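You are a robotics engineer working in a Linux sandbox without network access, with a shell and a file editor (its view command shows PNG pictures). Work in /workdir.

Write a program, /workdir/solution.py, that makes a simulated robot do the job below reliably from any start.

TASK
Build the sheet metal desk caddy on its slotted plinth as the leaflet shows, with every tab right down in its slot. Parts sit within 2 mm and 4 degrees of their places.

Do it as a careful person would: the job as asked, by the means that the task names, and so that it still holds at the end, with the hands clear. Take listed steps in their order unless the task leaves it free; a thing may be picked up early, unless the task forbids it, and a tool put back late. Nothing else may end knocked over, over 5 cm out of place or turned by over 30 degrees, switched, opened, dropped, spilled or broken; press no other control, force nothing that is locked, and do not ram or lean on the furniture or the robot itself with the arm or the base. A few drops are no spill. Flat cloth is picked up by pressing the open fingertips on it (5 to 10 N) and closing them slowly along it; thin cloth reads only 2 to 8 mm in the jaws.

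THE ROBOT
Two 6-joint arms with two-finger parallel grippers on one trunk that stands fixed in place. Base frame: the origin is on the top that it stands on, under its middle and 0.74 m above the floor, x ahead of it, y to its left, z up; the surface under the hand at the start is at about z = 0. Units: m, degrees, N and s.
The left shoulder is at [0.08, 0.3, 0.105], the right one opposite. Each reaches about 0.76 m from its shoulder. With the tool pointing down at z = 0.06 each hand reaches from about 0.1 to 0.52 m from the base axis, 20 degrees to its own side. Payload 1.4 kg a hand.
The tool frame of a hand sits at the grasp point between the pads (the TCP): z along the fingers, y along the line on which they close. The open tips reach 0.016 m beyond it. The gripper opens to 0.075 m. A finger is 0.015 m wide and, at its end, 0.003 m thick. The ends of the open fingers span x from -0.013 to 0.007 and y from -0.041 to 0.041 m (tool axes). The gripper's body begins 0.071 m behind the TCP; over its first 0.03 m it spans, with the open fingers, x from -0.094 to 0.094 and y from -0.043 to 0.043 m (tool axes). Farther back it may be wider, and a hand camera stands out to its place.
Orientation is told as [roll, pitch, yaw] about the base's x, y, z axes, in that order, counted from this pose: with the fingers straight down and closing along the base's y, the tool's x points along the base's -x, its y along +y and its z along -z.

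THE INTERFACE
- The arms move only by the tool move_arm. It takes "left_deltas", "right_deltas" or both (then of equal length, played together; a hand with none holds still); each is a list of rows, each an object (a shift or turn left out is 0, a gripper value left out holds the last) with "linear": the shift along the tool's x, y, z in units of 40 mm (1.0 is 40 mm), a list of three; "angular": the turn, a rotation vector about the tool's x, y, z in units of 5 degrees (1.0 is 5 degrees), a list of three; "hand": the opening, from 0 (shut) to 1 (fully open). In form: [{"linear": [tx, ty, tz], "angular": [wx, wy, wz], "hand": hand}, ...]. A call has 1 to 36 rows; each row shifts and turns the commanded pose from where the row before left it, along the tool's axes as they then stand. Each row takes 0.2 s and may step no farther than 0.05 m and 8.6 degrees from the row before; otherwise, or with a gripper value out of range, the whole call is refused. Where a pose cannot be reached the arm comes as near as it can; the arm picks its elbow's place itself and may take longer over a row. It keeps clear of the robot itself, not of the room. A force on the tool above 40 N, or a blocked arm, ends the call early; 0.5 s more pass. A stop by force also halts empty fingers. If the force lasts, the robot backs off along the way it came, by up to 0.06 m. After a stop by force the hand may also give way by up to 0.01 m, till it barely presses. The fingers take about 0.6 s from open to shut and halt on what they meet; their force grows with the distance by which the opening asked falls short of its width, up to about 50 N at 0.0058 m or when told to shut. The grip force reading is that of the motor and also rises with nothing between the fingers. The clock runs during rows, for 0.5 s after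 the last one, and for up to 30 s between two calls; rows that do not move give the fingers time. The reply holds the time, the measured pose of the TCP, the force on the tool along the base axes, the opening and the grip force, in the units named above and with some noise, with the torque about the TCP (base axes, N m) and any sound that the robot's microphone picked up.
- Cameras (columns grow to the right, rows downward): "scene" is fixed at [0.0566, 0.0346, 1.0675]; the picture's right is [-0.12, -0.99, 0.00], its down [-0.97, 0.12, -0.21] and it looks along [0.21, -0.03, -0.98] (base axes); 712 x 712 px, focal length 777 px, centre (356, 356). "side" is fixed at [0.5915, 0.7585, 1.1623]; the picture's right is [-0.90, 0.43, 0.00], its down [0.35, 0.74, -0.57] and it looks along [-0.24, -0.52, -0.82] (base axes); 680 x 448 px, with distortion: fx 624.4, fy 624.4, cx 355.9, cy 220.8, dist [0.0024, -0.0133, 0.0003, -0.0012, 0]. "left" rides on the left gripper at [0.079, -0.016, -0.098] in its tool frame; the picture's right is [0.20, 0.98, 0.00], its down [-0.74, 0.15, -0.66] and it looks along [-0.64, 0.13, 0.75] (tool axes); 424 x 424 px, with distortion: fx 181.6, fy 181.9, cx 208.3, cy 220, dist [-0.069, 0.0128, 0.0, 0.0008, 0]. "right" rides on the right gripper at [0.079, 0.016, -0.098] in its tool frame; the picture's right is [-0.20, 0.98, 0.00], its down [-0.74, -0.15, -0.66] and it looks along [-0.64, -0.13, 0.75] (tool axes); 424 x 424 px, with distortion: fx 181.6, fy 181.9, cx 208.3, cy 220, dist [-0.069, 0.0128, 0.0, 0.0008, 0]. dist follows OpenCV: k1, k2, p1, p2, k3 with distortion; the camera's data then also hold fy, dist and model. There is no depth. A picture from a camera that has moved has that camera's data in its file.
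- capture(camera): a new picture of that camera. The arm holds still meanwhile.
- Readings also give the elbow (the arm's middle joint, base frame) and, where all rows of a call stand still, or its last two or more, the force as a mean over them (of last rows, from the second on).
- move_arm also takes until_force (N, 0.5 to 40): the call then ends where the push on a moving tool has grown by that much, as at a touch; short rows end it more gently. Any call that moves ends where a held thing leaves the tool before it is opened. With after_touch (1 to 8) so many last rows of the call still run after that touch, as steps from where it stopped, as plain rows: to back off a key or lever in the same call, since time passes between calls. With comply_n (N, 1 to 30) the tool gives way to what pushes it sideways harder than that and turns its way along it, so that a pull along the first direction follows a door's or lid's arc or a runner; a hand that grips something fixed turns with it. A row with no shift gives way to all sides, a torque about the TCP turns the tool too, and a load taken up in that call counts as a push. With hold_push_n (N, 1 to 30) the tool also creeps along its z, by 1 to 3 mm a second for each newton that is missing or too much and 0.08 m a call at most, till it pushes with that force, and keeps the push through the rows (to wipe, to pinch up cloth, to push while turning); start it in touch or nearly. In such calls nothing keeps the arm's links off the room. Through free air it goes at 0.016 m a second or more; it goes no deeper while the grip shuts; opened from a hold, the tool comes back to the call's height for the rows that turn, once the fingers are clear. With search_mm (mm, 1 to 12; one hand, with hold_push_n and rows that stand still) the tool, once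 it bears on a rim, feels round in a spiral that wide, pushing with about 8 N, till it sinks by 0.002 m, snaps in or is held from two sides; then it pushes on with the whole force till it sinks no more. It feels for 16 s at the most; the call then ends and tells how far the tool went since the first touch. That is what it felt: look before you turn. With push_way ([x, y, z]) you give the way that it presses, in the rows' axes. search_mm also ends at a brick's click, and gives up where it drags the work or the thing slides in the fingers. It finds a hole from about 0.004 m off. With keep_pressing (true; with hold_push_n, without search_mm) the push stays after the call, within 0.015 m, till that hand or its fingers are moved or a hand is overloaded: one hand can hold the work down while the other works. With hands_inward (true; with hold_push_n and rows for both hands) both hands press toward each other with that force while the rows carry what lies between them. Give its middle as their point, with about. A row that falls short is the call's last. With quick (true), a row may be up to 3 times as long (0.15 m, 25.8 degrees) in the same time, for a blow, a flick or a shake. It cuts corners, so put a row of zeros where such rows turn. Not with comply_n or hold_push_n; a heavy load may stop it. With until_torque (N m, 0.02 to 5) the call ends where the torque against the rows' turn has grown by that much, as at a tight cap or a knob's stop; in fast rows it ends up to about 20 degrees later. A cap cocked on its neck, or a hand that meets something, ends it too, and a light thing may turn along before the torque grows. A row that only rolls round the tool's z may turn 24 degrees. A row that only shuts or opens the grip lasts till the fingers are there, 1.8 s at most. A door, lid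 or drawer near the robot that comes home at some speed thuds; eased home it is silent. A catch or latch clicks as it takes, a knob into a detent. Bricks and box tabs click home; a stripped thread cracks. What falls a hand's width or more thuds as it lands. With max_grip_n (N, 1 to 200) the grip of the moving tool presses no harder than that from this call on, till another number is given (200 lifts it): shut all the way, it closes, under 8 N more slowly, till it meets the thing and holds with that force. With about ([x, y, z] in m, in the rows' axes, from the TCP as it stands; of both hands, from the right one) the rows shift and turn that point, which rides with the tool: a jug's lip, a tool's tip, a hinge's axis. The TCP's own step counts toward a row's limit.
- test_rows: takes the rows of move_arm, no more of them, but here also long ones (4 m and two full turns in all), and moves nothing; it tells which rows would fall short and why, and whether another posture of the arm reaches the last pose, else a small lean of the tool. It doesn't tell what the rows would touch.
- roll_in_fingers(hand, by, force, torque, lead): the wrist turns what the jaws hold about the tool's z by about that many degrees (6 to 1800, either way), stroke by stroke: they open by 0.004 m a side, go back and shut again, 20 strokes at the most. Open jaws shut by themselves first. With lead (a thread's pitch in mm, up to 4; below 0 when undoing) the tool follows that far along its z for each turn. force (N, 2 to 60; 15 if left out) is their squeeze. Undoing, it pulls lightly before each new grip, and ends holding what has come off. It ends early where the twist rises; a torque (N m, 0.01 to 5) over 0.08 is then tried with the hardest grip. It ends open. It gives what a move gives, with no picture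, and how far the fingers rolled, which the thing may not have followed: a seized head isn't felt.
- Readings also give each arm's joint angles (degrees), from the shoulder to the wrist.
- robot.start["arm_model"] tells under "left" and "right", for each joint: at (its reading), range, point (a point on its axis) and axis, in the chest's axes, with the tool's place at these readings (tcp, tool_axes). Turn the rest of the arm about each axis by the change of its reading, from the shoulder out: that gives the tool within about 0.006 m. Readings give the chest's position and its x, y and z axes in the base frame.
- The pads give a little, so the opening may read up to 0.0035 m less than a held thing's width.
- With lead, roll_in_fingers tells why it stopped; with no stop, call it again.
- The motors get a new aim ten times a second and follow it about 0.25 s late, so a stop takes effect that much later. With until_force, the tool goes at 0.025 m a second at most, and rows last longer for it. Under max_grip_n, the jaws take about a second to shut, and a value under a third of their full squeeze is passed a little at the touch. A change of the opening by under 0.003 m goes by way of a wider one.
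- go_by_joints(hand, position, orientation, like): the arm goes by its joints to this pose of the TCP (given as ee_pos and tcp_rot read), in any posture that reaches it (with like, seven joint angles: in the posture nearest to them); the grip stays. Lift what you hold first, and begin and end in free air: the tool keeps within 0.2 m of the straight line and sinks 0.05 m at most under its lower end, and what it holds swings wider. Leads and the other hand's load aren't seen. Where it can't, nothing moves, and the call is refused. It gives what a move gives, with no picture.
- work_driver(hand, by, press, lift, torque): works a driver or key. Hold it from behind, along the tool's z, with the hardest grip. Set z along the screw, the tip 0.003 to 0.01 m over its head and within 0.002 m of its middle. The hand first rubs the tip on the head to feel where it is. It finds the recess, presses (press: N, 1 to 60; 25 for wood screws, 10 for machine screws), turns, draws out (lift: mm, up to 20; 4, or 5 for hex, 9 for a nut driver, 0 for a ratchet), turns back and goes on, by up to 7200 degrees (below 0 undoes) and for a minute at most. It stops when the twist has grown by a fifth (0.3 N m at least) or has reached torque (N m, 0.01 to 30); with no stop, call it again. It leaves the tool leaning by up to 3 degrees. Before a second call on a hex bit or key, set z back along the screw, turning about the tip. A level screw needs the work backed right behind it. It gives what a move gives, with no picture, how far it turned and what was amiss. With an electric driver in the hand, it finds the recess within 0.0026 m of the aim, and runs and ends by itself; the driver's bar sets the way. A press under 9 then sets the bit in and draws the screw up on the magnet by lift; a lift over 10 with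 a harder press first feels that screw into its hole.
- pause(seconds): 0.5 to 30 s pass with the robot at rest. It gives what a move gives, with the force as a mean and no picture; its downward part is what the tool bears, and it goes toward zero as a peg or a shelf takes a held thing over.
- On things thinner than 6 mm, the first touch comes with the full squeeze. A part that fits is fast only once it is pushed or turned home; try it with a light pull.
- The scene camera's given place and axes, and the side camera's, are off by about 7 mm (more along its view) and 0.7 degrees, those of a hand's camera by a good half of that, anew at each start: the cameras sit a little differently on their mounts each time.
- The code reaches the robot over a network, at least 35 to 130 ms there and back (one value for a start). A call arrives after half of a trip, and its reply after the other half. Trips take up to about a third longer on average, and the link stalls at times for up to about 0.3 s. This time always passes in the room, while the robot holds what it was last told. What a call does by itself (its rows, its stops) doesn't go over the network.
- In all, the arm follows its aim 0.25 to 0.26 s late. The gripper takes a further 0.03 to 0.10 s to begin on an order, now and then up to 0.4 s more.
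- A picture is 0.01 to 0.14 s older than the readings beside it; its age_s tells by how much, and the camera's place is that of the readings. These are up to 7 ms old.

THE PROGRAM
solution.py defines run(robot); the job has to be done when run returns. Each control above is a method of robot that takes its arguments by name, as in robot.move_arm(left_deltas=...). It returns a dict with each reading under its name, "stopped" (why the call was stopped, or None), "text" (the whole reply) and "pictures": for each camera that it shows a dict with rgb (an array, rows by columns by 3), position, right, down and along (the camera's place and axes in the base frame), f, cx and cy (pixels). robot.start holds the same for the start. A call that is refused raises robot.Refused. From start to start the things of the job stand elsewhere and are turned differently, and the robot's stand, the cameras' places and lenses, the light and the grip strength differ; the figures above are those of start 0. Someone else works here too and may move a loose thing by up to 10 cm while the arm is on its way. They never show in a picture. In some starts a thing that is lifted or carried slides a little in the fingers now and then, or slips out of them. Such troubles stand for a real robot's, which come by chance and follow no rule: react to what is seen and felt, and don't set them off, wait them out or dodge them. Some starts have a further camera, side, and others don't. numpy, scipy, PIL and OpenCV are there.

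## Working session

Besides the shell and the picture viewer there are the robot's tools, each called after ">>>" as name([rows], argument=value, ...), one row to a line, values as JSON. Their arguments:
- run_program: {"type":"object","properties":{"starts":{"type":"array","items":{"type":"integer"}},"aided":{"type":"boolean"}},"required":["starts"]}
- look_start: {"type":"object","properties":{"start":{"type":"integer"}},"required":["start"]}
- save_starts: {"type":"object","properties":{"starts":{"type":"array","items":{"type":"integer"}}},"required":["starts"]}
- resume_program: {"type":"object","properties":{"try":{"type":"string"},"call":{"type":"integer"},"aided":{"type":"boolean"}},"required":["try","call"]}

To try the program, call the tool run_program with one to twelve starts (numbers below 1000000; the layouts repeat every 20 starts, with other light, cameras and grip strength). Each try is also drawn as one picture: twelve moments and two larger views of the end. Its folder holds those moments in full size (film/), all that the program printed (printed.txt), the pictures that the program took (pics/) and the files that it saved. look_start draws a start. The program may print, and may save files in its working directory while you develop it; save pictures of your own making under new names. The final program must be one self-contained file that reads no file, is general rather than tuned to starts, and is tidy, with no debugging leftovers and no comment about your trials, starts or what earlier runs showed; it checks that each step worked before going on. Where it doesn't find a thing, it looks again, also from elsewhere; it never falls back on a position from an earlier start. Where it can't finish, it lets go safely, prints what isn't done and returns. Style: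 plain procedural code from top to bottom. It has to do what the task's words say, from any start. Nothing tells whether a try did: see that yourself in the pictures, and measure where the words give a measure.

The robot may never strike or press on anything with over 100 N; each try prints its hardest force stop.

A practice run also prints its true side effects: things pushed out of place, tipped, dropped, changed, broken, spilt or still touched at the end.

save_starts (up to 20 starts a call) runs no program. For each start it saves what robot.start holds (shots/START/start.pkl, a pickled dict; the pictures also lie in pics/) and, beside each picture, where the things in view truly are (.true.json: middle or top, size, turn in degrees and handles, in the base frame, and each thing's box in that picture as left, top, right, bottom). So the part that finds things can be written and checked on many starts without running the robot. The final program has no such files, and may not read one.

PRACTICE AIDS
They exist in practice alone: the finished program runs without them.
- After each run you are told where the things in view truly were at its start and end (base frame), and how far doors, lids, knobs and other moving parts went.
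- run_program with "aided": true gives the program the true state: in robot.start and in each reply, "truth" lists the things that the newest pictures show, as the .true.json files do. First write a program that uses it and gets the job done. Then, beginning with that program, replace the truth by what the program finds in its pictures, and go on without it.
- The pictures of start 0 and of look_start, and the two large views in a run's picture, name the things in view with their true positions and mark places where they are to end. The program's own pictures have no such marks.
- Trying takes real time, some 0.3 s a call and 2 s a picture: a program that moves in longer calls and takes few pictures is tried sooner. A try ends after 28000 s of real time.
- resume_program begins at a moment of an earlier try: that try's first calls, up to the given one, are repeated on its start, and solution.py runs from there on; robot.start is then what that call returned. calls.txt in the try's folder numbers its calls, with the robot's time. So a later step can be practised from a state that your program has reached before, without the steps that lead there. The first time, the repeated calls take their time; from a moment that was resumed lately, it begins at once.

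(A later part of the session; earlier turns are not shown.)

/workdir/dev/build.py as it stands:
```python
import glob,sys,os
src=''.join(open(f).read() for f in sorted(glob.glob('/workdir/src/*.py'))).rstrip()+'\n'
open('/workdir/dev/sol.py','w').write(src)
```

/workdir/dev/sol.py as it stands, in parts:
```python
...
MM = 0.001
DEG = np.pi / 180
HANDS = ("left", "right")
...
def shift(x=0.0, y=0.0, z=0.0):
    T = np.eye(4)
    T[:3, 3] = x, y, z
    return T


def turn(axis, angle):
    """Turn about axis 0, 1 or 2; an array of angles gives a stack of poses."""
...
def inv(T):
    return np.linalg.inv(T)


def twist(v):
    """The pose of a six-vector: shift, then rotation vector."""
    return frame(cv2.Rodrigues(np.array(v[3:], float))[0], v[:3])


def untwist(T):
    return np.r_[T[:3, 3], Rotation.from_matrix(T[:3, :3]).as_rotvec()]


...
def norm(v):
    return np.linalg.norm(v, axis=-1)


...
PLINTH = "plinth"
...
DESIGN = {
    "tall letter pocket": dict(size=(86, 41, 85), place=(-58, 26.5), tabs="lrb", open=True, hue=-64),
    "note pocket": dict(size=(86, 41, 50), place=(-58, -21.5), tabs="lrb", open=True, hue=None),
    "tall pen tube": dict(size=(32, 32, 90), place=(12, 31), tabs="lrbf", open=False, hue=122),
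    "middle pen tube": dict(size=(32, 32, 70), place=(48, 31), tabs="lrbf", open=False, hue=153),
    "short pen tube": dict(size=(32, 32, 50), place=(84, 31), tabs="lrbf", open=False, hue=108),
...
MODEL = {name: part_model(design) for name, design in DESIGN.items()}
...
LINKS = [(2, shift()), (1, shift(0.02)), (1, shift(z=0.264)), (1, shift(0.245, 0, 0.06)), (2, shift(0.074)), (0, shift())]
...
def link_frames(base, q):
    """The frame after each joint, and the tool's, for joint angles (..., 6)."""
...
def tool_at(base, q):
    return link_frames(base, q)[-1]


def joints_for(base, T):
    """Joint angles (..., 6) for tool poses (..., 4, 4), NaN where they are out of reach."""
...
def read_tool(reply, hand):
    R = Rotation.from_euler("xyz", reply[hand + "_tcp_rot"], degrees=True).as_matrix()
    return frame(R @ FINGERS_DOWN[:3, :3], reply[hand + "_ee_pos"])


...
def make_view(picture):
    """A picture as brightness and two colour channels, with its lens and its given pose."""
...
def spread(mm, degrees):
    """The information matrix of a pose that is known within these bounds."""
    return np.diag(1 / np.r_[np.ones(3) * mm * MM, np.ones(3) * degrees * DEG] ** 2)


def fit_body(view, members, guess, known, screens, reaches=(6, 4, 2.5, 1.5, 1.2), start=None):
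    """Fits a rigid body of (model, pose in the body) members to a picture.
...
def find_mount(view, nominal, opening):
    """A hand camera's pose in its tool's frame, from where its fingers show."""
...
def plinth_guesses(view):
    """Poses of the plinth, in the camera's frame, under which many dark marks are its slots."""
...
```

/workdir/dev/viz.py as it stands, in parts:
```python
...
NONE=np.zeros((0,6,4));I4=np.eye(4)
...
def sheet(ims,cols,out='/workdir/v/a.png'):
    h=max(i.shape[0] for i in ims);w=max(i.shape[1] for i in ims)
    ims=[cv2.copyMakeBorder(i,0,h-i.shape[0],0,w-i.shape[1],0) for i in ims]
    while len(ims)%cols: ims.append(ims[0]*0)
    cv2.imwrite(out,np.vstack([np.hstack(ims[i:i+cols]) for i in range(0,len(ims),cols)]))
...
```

```bash
cd /workdir; cat > dev/t7.py <<'E'
from viz import *
base={'left':np.array([.06,.3,.105]),'right':np.array([.06,-.3,.105])}
D={}
for s in (0,6,9):
    L=pickle.load(open(f'runs/005_start{s}/log.pkl','rb'));cmd=pickle.load(open(f'runs/005_start{s}/cmd.pkl','rb'));st=L[0][2]
    t=[x for x in st['truth'] if x['name']=='slotted plinth'][0];TP=shift(*t['centre'][:2],.018)@turn(2,t['yaw']*DEG)
    for h in HANDS:
        v=make_view(st['pictures'][h]);X0=inv(read_tool(st,h))@v['pose'];X,_=find_mount(v,X0,st[h+'_grip_width']);O=[];E=[]
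        for i,hh,C,q0,q1 in cmd:
            if hh!=h: continue
            r=L[i][2];E.append(np.r_[(read_tool(r,h)-C)[:3,3]*1000,(joints_for(base[h],read_tool(r,h))-q1)/DEG])
            if i+1<len(L) and L[i+1][0]=='capture':
                v=make_view(L[i+1][2]['pictures'][h]);F=[fit_body(v,[(MODEL[PLINTH],I4)],g,spread(20,5),NONE,(2,1.5,1.2)) for g in plinth_guesses(v)]
                f=max(F,key=lambda f:f['count']) if F else None
                if f is None or f['count']<100: print('miss',s,h,i,f and f['count']);continue
                O.append(dict(q=joints_for(base[h],v['pose']@inv(X0)),T=f['pose'],info=f['info'],dq=np.sign(q1-q0),r=r,qc=q1))
        print(s,h,len(O),'reading-cmd mean',np.mean(E,0).round(1),'sd',np.std(E,0).round(1))
        D[s,h]=(O,X,TP)
pickle.dump(D,open('dev/cal.pkl','wb'))
E
python3 dev/t7.py; cat > dev/t8.py <<'E'
from viz import *
base={'left':np.array([.06,.3,.105]),'right':np.array([.06,-.3,.105])}
D=pickle.load(open('dev/cal.pkl','rb'))
def grav(q):
    F=link_frames(np.zeros(3),q);ms=[(1,1.2,(0,0,.13)),(2,1.,(.12,0,.05)),(3,.45,(.05,0,.02)),(4,.4,(.03,0,0)),(5,.7,(.09,0,0))]
    tau=np.zeros(6)
    for j in range(6):
        for k,m,c in ms:
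            if k>=j: tau[j]+=np.cross((F[k]@[*c,1])[:3]-F[j][:3,3],[0,0,-9.81*m])@F[j][:3,LINKS[j][0]]
    return tau
for (s,h),(O,X,TP) in D.items():
  for o in O:o['g']=grav(o['q'])
  for mode in ('off','off+mount','+grav','+back','+gain'):
    def res(x,out=False):
        R=[]
        for o in O:
            q=o['q']+x[:6]*DEG
            if mode[0]=='+': q=q+x[15:21]*DEG*o['g']
            if mode in('+back','+gain'): q=q+x[21:27]*DEG*o['dq']
            if mode=='+gain': q=q+x[27:33]*DEG*o['q']
            T=tool_at(base[h],q)@(twist(np.r_[x[6:9]*MM,x[9:12]*DEG]) if mode!='off' else I4)
            P=TP@shift(x[12]*MM,x[13]*MM)@turn(2,x[14]*DEG);Tm=P@inv(o['T'])@inv(X)
            e=untwist(inv(T)@Tm);R.append(np.r_[e[:3]/MM,e[3:]/DEG])
        R=np.array(R)
        if out: return R
        return np.r_[(R/[1,1,1,.3,.3,.3]).ravel(),x[:6]/3,x[6:9]/2,x[9:12]/.5,x[12:15]/.3,x[15:]/2]
    x=least_squares(res,np.zeros(33),loss='soft_l1').x;R=res(x,True)
    print(s,h,mode.ljust(9),'rms',np.sqrt((R**2).mean(0)).round(2),'off',x[:6].round(1),{'off':'','off+mount':x[6:12].round(1),'+grav':x[15:21].round(2),'+back':x[21:27].round(2),'+gain':x[27:].round(1)}[mode])
E
python3 dev/t8.py
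```

```text
0 left 32 reading-cmd mean [-0.1  0.3 -0.1  0.  -0.   0.1 -0.  -0.   0. ] sd [1.4 1.1 0.9 0.2 0.4 0.4 0.3 0.3 0.3]
0 right 32 reading-cmd mean [-0.2 -0.1 -0.8  0.   0.   0.1 -0.1 -0.  -0. ] sd [1.2 1.3 0.9 0.2 0.4 0.4 0.3 0.3 0.3]
6 left 32 reading-cmd mean [ 0.2  0.9 -0.4  0.1 -0.1  0.2  0.   0.   0.1] sd [1.6 0.8 1.1 0.2 0.4 0.5 0.4 0.3 0.3]
6 right 32 reading-cmd mean [-0.8  0.  -0.1  0.1 -0.1  0.1  0.  -0.1  0.1] sd [1.2 1.3 0.7 0.2 0.4 0.4 0.3 0.3 0.3]
9 left 32 reading-cmd mean [-0.3 -0.1  0.1 -0.1 -0.  -0.   0.   0.   0.2] sd [1.6 1.3 1.  0.2 0.3 0.4 0.4 0.3 0.6]
9 right 32 reading-cmd mean [ 0.3 -0.3 -0.1 -0.   0.  -0.   0.  -0.  -0. ] sd [1.1 1.4 1.  0.3 0.4 0.4 0.3 0.3 0.3]
0 left off       rms [0.88 1.22 1.36 0.31 0.17 0.22] off [-0.2  0.6 -0.3  1.2  0.9  2.7] 
0 left off+mount rms [1.06 0.9  1.27 0.27 0.16 0.2 ] off [-0.1  0.7 -0.2  1.   0.9  2.9] [-0.1 -1.1 -0.8  0.1 -0.   0.1]
0 left +grav     rms [1.04 0.9  1.31 0.25 0.16 0.2 ] off [-0.1  0.5  0.2  0.9  0.9  2.9] [-0.    0.02 -0.08  0.28 -0.11  0.  ]
0 left +back     rms [0.74 0.62 1.3  0.24 0.14 0.14] off [-0.1  0.5  0.7  0.7  0.9  2.9] [-0.17 -0.06 -0.07 -0.04 -0.02 -0.1 ]
0 left +gain     rms [0.66 0.57 1.29 0.23 0.16 0.15] off [-0.3  0.4  0.3 -0.7  0.9  2.9] [-0.2 -0.   0.1  0.9  0.2  0. ]
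0 right off       rms [1.03 1.46 1.21 0.38 0.3  0.23] off [-1.7  0.4  0.4  1.6  1.7  3.9] 
0 right off+mount rms [1.1  1.21 1.16 0.26 0.22 0.22] off [-1.6  0.5  0.9  1.   1.7  3.7] [ 0.8  0.9 -2.4 -0.2  0.2  0. ]
0 right +grav     rms [0.93 0.98 1.05 0.19 0.2  0.22] off [-1.6 -0.8 -2.3  0.8  1.6  4. ] [-0.    0.12  0.69  0.28  0.12  0.  ]
0 right +back     rms [0.73 0.82 0.88 0.18 0.17 0.15] off [-1.6 -1.  -2.   0.7  1.6  4.1] [-0.13 -0.18 -0.1  -0.02 -0.09 -0.06]
0 right +gain     rms [0.63 0.7  0.8  0.18 0.19 0.13] off [-1.9 -0.8 -2.   0.1  1.6  4. ] [ 0.3 -0.2 -0.6  0.4  0.  -0. ]
6 left off       rms [1.08 0.9  0.91 0.29 0.26 0.16] off [ 0.1  0.7 -0.4  1.5  1.2  1. ] 
6 left off+mount rms [0.98 0.75 0.83 0.25 0.24 0.16] off [ 0.1  0.7 -0.3  1.5  1.2  1.1] [-0.5 -0.7 -0.3 -0.1 -0.1  0.1]
6 left +grav     rms [1.   0.78 0.69 0.23 0.23 0.17] off [ 0.2  1.  -1.6  1.7  1.2  1.2] [ 0.   -0.03  0.15  0.18  0.24  0.  ]
6 left +back     rms [0.84 0.6  0.67 0.22 0.22 0.13] off [ 0.2  1.1 -1.4  1.7  1.1  1.3] [-0.13 -0.03 -0.04 -0.02 -0.01 -0.03]
6 left +gain     rms [0.79 0.58 0.66 0.22 0.23 0.14] off [-0.   0.8 -1.   1.2  1.1  1.3] [-0.2 -0.4  0.1  0.2 -0.2  0. ]
6 right off       rms [1.12 2.57 3.62 1.13 0.57 0.4 ] off [-0.5  0.7 -0.2  1.4  0.  -3. ] 
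6 right off+mount rms [1.01 2.28 3.64 1.12 0.51 0.41] off [-0.3  0.5  0.9  0.4 -0.2 -3. ] [-0.1  0.1 -4.4 -0.4  0.3 -0.1]
6 right +grav     rms [0.84 2.29 3.72 1.12 0.52 0.41] off [-0.3  0.7 -2.   0.7 -0.2 -2.9] [ 0.   -0.    0.44  0.17  0.01  0.  ]
6 right +back     rms [0.78 2.2  3.7  1.15 0.5  0.39] off [-0.3  0.8 -2.3  0.6 -0.2 -2.8] [-0.15  0.01  0.05  0.04 -0.04 -0.07]
6 right +gain     rms [0.79 2.16 3.71 1.14 0.5  0.38] off [-0.3  1.8 -3.8 -1.4 -0.2 -2.8] [ 0.   1.5 -0.   1.4 -0.2  0. ]
9 left off       rms [1.44 1.67 1.33 0.29 0.21 0.23] off [-1.  -0.1 -0.1 -4.4  1.7 -6.9] 
9 left off+mount rms [1.12 1.2  1.21 0.25 0.19 0.21] off [-1.1 -0.1  0.9 -5.4  1.7 -6.5] [-0.9 -1.5 -4.7  0.1 -0.1 -0. ]
9 left +grav     rms [1.21 1.31 1.09 0.25 0.23 0.21] off [-1.5 -1.2  4.6 -5.9  1.7 -6.4] [ 0.    0.07 -0.48  0.23  0.06  0.  ]
9 left +back     rms [1.09 1.15 1.05 0.23 0.2  0.14] off [-1.5 -1.   5.4 -6.2  1.7 -6.5] [-0.12 -0.1  -0.13 -0.02 -0.09 -0.09]
9 left +gain     rms [1.01 0.99 1.22 0.25 0.22 0.23] off [-1.1 -4.2  9.9 -4.3  1.8 -6.4] [ 1.2 -3.  -0.9 -1.6  0.7 -0.1]
9 right off       rms [1.25 1.11 0.86 0.34 0.29 0.22] off [ 2.2 -0.1 -0.5 -2.7 -0.4  0.4] 
9 right off+mount rms [1.19 0.72 0.77 0.28 0.3  0.21] off [ 2.1 -0.1 -0.  -3.2 -0.4 -0. ] [ 0.4  1.2 -2.3 -0.1  0.  -0.1]
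9 right +grav     rms [1.25 0.79 0.7  0.24 0.27 0.19] off [ 1.9 -1.3  0.6 -3.2 -0.2  0.1] [-0.    0.1  -0.05  0.52  1.05  0.  ]
9 right +back     rms [1.18 0.61 0.66 0.23 0.28 0.17] off [ 2.  -1.1  0.7 -3.3 -0.2  0.1] [-0.09 -0.03 -0.06 -0.05 -0.07 -0.06]
9 right +gain     rms [0.95 0.53 0.73 0.32 0.31 0.24] off [ 0.6 -2.2  2.7 -1.6 -0.2  0.1] [ 1.2  0.3 -0.7 -1.2 -0.4 -0.1]
```

```bash
cd /workdir; cat > dev/t9.py <<'E'
from viz import *
H={n:[] for n in DESIGN};ims=[];LE=[]
for s in range(20):
    d=pickle.load(open(f'shots/{s}/start.pkl','rb'))
    for cam in ('scene','left','right'):
        v=make_view(d['pictures'][cam])
        for t in json.load(open(f'shots/{s}/pics/000_{cam}.true.json'))['things']:
            if t['name'] in H:
                b=t['box'];im=v['image'][b[1]:b[3],b[0]:b[2]].reshape(-1,3);c=norm(im[:,1:])
                if t['name']=='note pocket':
                    if cam=='scene' or len(ims)<40: 
                        x,y=(b[0]+b[2])//2,(b[1]+b[3])//2;p=np.pad(d['pictures'][cam]['rgb'],((60,60),(60,60),(0,0)));ims.append(p[y:y+120,x:x+120,::-1])
                    continue
                if len(c) and (c>9).sum()>60:
                    k=c>max(9,.6*np.percentile(c,98));a=np.degrees(np.arctan2(im[k,2],im[k,1]));H[t['name']].append((np.median(a),np.median(c[k]),np.median(c[k]/im[k,0]),np.median(im[k,0])))
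for n,h in H.items():
    if h: print(n,len(h),[np.percentile(np.array(h)[:,i],[0,10,50,90,100]).round(2 if i==2 else 0) for i in range(4)])
sheet(ims[:36],12)
E
python3 dev/t9.py
```

```text
Traceback (most recent call last):
  File "/workdir/dev/t9.py", line 9, in <module>
    b=t['box'];im=v['image'][b[1]:b[3],b[0]:b[2]].reshape(-1,3);c=norm(im[:,1:])
      ~^^^^^^^
KeyError: 'box'
```

View /workdir/v/a.png

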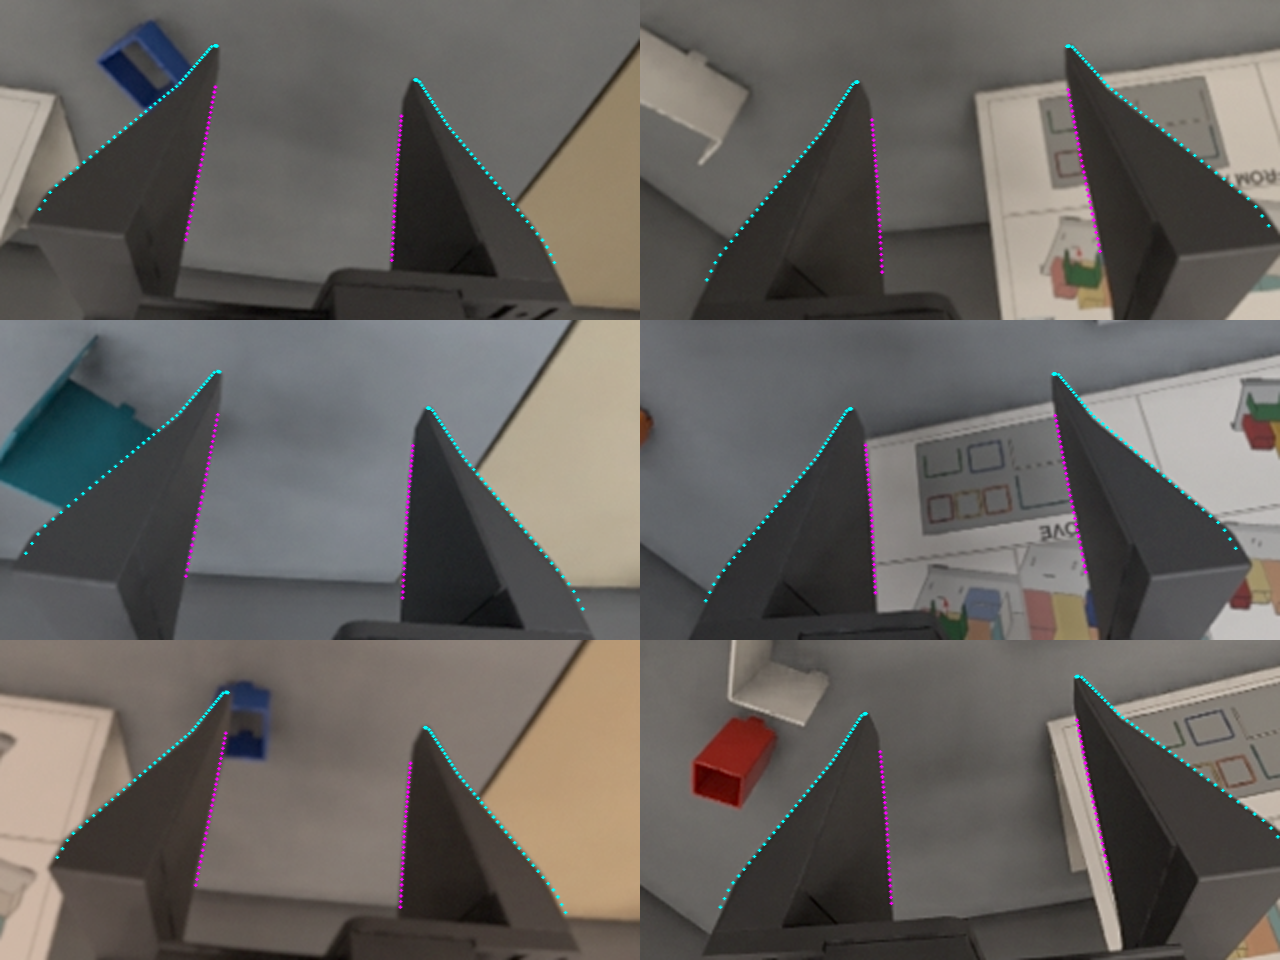

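```bash
cd /workdir && cat src/a_geo.py src/b_arm.py
```

```text
"""Builds the sheet metal desk caddy: seven parts, in the leaflet's order, tabs into slots.

The scene camera finds the things roughly. The hand cameras fit the parts' and the plinth's
edges exactly, so each part is steered onto its slots by sight and then felt home.
"""
import itertools

import cv2
import numpy as np
from scipy.optimize import least_squares
from scipy.spatial.transform import Rotation

MM = 0.001
DEG = np.pi / 180
HANDS = ("left", "right")


# ---------------------------------------------------------------- poses

def shift(x=0.0, y=0.0, z=0.0):
    T = np.eye(4)
    T[:3, 3] = x, y, z
    return T


def turn(axis, angle):
    """Turn about axis 0, 1 or 2; an array of angles gives a stack of poses."""
    angle = np.asarray(angle, float)
    T = np.zeros(angle.shape + (4, 4))
    i, j = (axis + 1) % 3, (axis + 2) % 3
    T[..., 3, 3] = T[..., axis, axis] = 1
    T[..., i, i] = T[..., j, j] = np.cos(angle)
    T[..., j, i] = np.sin(angle)
    T[..., i, j] = -np.sin(angle)
    return T


def frame(R, p):
    T = np.eye(4)
    T[:3, :3], T[:3, 3] = R, p
    return T


def inv(T):
    return np.linalg.inv(T)


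def twist(v):
    """The pose of a six-vector: shift, then rotation vector."""
    return frame(cv2.Rodrigues(np.array(v[3:], float))[0], v[:3])


def untwist(T):
    return np.r_[T[:3, 3], Rotation.from_matrix(T[:3, :3]).as_rotvec()]


def apply(T, points):
    return points @ np.swapaxes(T[..., :3, :3], -1, -2) + T[..., None, :3, 3]


def yaw_of(T):
    return np.arctan2(T[1, 0] - T[0, 1], T[0, 0] + T[1, 1])


def tilt_of(T):
    return np.arccos(np.clip(T[2, 2], -1, 1))


def wrap(angle, period=2 * np.pi):
    return (angle + period / 2) % period - period / 2


def norm(v):
    return np.linalg.norm(v, axis=-1)


def unit(v):
    return v / (norm(v)[..., None] + 1e-12)


# ---------------------------------------------------------------- solids

def block(x0, x1, y0, y1, z0, z1):
    """Corners of a box given in millimetres."""
    return np.array(list(itertools.product((x0, x1), (y0, y1), (z0, z1))), float) * MM


def planes_of(blocks):
    """Outward face planes (n, 6, 4) of six-faced convex solids given by their corners (n, 8, 3)."""
    faces = blocks[:, [[0, 1, 2, 3], [4, 5, 6, 7], [0, 1, 4, 5], [2, 3, 6, 7], [0, 2, 4, 6], [1, 3, 5, 7]]]
    n = unit(np.cross(faces[:, :, 3] - faces[:, :, 0], faces[:, :, 2] - faces[:, :, 1]))
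    n *= np.sign((n * (faces.mean(2) - blocks.mean(1)[:, None])).sum(-1))[..., None]
    return np.concatenate([n, -(faces * n[:, :, None]).sum(-1).max(-1)[..., None]], -1)


def ray_hits(eye, points, planes, start=0.0, end=1.0, grow=0.0):
    """Whether the ray from eye through each point meets a solid between these shares of its length."""
    if not len(planes):
        return np.zeros(len(points), bool)
    outside = planes[..., :3] @ eye + planes[..., 3] - grow
    slope = np.tensordot(points - eye, planes[..., :3], (1, 2))
    t = -outside / np.where(np.abs(slope) < 1e-12, 1e-12, slope)
    enter = np.where(slope <= -1e-12, t, -np.inf).max(-1)
    leave = np.where(slope > -1e-12, t, np.inf).min(-1)
    return (np.maximum(enter, start) < np.minimum(leave, end)).any(-1)


# ---------------------------------------------------------------- the caddy

TAB = 8 * MM
PLINTH_TOP = 18 * MM
BEND = 3.0
PLINTH = "plinth"

# In the leaflet's order: width, depth and height, the place on the plinth (all in mm),
# the walls that bear a tab, whether the front is open, and the paint's hue (degrees in Cb, Cr).
DESIGN = {
    "tall letter pocket": dict(size=(86, 41, 85), place=(-58, 26.5), tabs="lrb", open=True, hue=-64),
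    "note pocket": dict(size=(86, 41, 50), place=(-58, -21.5), tabs="lrb", open=True, hue=None),
    "tall pen tube": dict(size=(32, 32, 90), place=(12, 31), tabs="lrbf", open=False, hue=122),
    "middle pen tube": dict(size=(32, 32, 70), place=(48, 31), tabs="lrbf", open=False, hue=153),
    "short pen tube": dict(size=(32, 32, 50), place=(84, 31), tabs="lrbf", open=False, hue=108),
    "clip well": dict(size=(44, 36, 24), place=(18, -25), tabs="lr", open=False, hue=-20),
    "ticket pocket": dict(size=(50, 31, 38), place=(75, -26.5), tabs="lrb", open=True, hue=-118),
}


def tabs_of(design):
    """Each tab's middle, the direction along its wall and the wall's outward normal."""
    w, d, _ = design["size"]
    side_y = 8 - d / 2 if design["open"] else 0
    spots = {"l": ((1 - w / 2, side_y), (-1, 0)), "r": ((w / 2 - 1, side_y), (1, 0)),
             "b": ((0, d / 2 - 1), (0, 1)), "f": ((0, 1 - d / 2), (0, -1))}
    return [(np.array([*p, 0.0]), np.array([-n[1], n[0], 0.0]), np.array([*n, 0.0]))
            for p, n in (spots[k] for k in design["tabs"])]


def edge(a, b, face1, face2, kind=0, pitch=2.0):
    """Rows of (point, tangent, the two faces' normals, kind) along an edge given in millimetres."""
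    a, b = np.array(a, float), np.array(b, float)
    n = max(1, round(norm(b - a) / pitch))
    return [np.r_[(a + (b - a) * (i + 0.5) / n) * MM, unit(b - a), face1, face2, kind] for i in range(n)]


def part_model(design):
    """A part's solids, edges and bends; its origin lies in the middle of its lower rim."""
    w, d, h = design["size"]
    x, y = w / 2, d / 2
    up, ex, ey = np.eye(3)[2], np.eye(3)[0], np.eye(3)[1]
    front = -y if design["open"] else BEND - y
    walls = [(np.array([s * x, front, 0]), np.array([s * x, y - BEND, 0]), s * ex) for s in (-1, 1)]
    walls += [(np.array([BEND - x, s * y, 0]), np.array([x - BEND, s * y, 0]), s * ey)
              for s in ((1,) if design["open"] else (1, -1))]
    corners = [(sx, sy) for sx in (-1, 1) for sy in ((1,) if design["open"] else (1, -1))]
    tabs = tabs_of(design)
    blocks, edges = [], []
    for a, b, n in walls:
        ends = np.array([a, b, a - 2 * n, b - 2 * n])
        low, high = ends.min(0), ends.max(0)
        blocks.append(block(low[0], high[0], low[1], high[1], 0, h))
        for inset, face in ((0, n), (2, -n)):
            edges += edge(a - inset * n + h * up, b - inset * n + h * up, face, up)
            edges += [e for e in edge(a - inset * n, b - inset * n, face, -up)
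                      if all(norm(e[:3] / MM - p) > 7.5 for p, _, _ in tabs)]
            if design["open"] and n[0]:
                edges += edge(a - inset * n + up, a - inset * n + (h - 1) * up, face, -ey)
    for sx, sy in corners:
        blocks.append(block(*sorted((sx * (x - BEND), sx * (x - 0.8))), *sorted((sy * (y - BEND), sy * (y - 0.8))), 0, h))
    for p, t, n in tabs:
        ends = np.array([p - 5.5 * t - n, p + 5.5 * t + n])
        low, high = ends.min(0), ends.max(0)
        blocks.append(block(low[0], high[0], low[1], high[1], -8, 0))
        for s in (-1, 1):
            edges += edge(p + s * n - 4 * t - 8 * up, p + s * n + 4 * t - 8 * up, s * n, -up, pitch=1.4)
            for k in (-1, 1):
                edges += edge(p + s * n + 6 * k * t - 1.5 * up, p + s * n + 6 * k * t - 5 * up, s * n, k * t)
    blocks = np.array(blocks)
    rim = [a - n + (b - a) * s for a, b, n in walls for s in np.linspace(-0.03, 1.03, 2 + int(norm(b - a) / 7))]
    cloud = np.array([p + z * up for p in rim for z in np.linspace(0, h, 2 + h // 20)]) * MM
    return dict(design, blocks=blocks, planes=planes_of(blocks), edges=np.array(edges), cloud=cloud,
                bends=[(np.array([sx * (x - BEND), sy * (y - BEND), 0]) * MM, sx, sy) for sx, sy in corners],
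                height=h * MM, hull=block(-x, x, -y, y, -8, h),
                tips=np.array([p + k * 4.5 * t - 8 * up for p, t, _ in tabs for k in (-1, 1)]) * MM,
                seat=shift(*np.array(design["place"]) * MM),
                turns=1 if design["open"] else 4 if w == d else 2)


def plinth_model():
    """The plinth's slots and outline; its origin lies in the middle of its top."""
    up, ex = np.eye(3)[2], np.eye(3)[0]
    slots, edges = [], []
    for design in DESIGN.values():
        for p, t, n in tabs_of(design):
            p = p + [*design["place"], 0]
            slots.append(np.array([p + 6.5 * a * t + 1.5 * b * n for a, b in ((-1, -1), (-1, 1), (1, 1), (1, -1))]) * MM)
            for s in (-1, 1):
                edges += edge(p + s * 1.5 * n - 5 * t, p + s * 1.5 * n + 5 * t, up, -s * n, kind=1, pitch=3.3)
                edges += edge(p + s * 6.5 * t - 0.5 * n, p + s * 6.5 * t + 0.5 * n, up, -s * t, kind=1)
    for s in (-1, 1):
        edges += edge((110 * s, -54, 0), (110 * s, 54, 0), up, s * ex, kind=2, pitch=5)
    blocks = block(-110, 110, -58, 58, -18, -0.2)[None]
    cloud = np.array(list(itertools.product(np.linspace(-110, 110, 12), np.linspace(-60, 60, 7), [0.0]))) * MM
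    return dict(blocks=blocks, planes=planes_of(blocks), edges=np.array(edges), bends=[], hue=None,
                slots=np.array(slots), cloud=cloud, hull=block(-110, 110, -61, 61, -18, 0))


MODEL = {name: part_model(design) for name, design in DESIGN.items()}
MODEL[PLINTH] = plinth_model()


# ---------------------------------------------------------------- the arms

# Joints here: base yaw, shoulder, elbow, wrist pitch, wrist yaw, roll; all zero with the
# upper arm upright and the forearm and the tool pointing ahead.
LOW = np.array([-148, -88, -88, -88, -88, -118]) * DEG
HIGH = np.array([148, 118, 85, 88, 88, 118]) * DEG
LINKS = [(2, shift()), (1, shift(0.02)), (1, shift(z=0.264)), (1, shift(0.245, 0, 0.06)), (2, shift(0.074)), (0, shift())]
TOOL = shift(0.1663, 0, -0.044) @ turn(1, 90 * DEG)
FINGERS_DOWN = turn(1, np.pi)
FULL_OPENING = 75 * MM
FINGERTIP = 16 * MM


def link_frames(base, q):
    """The frame after each joint, and the tool's, for joint angles (..., 6)."""
    T, frames = shift(*base), []
    for i, (axis, offset) in enumerate(LINKS):
        T = T @ offset @ turn(axis, q[..., i])
        frames.append(T)
    return frames + [T @ TOOL]


def tool_at(base, q):
    return link_frames(base, q)[-1]


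def joints_for(base, T):
    """Joint angles (..., 6) for tool poses (..., 4, 4), NaN where they are out of reach."""
    wrist = T @ inv(TOOL)
    x, y, z = np.moveaxis(wrist[..., :3, 3] - base, -1, 0)
    yaw = np.arctan2(y, x)
    wrist = turn(2, -yaw) @ wrist
    swing = np.arcsin(np.clip(wrist[..., 1, 0], -1, 1))
    pitch = np.arctan2(-wrist[..., 2, 0], wrist[..., 0, 0])
    out, up = np.hypot(x, y) - 0.02 - 0.074 * np.cos(pitch), z + 0.074 * np.sin(pitch)
    upper, fore = 0.264, np.hypot(0.245, 0.06)
    cosine = (out ** 2 + up ** 2 - upper ** 2 - fore ** 2) / (2 * upper * fore)
    bend = np.arccos(np.where(np.abs(cosine) <= 1, cosine, np.nan))
    shoulder = np.arctan2(out, up) - np.arctan2(fore * np.sin(bend), upper + fore * np.cos(bend))
    elbow = bend - np.arctan2(0.245, 0.06)
    rest = turn(2, -swing) @ turn(1, -pitch) @ wrist
    return np.stack([yaw, shoulder, elbow, pitch - shoulder - elbow, swing,
                     np.arctan2(rest[..., 2, 1], rest[..., 1, 1])], -1)


def read_tool(reply, hand):
    R = Rotation.from_euler("xyz", reply[hand + "_tcp_rot"], degrees=True).as_matrix()
    return frame(R @ FINGERS_DOWN[:3, :3], reply[hand + "_ee_pos"])


def wedge(z0, x0, y0, z1, x1, y1):
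    """Corners of a solid between two level rectangles given in millimetres."""
    return np.array([(x[i], y[j], z) for i in (0, 1) for j in (0, 1) for z, x, y in ((z0, x0, y0), (z1, x1, y1))], float) * MM


FINGER = np.array([wedge(16, (-6, 6), (0, 2.5), -9, (-27, 6), (0, 8)),
                   wedge(-9, (-27, 6), (0, 8), -45, (-62, 6), (2, 24)),
                   wedge(-45, (-62, 6), (2, 24), -72, (-92, 6), (3, 30))])
HAND_BODY = np.array([block(-94, 4, -46, 46, -88, -60), block(-88, -14, -31, 31, -200, -88),
                      block(64, 100, -35, 35, -125, -84), block(-15, 80, -22, 22, -140, -105)])


def fingers(opening):
    one = FINGER + [0, opening / 2, 0]
    return np.concatenate([one, one * [1, -1, 1]])


def finger_model(opening):
    """The fingers' outline as their own camera sees it."""
    outer = [(6.5, 2.2, 15), (6.5, 7.4, -10), (6.5, 23.6, -52), (6.5, 23.6, -58.5)]
    inner = [(-8.5, 0, 11.5), (-26.5, 0.3, -9.5), (-44.5, 1, -34.5)]
    edges = []
    for side in (-1, 1):
        for line, inward in ((outer, -side), (inner, side)):
            points = (np.array(line) + [0, opening / MM / 2, 0]) * [1, side, 1]
                edges += edge(a, b, [1, 0, 0], [0, inward, 0], kind=1)
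        edges += edge((6.5, side * (opening / MM / 2 + 0.6), 15), (6.5, side * (opening / MM / 2 + 1.6), 15),
                      [1, 0, 0], [0, 0, -1], kind=1, pitch=0.25)
    return dict(edges=np.array(edges), planes=NO_SOLIDS, bends=[], hue=None)


NO_SOLIDS = np.zeros((0, 6, 4))
SAME = np.eye(4)
```

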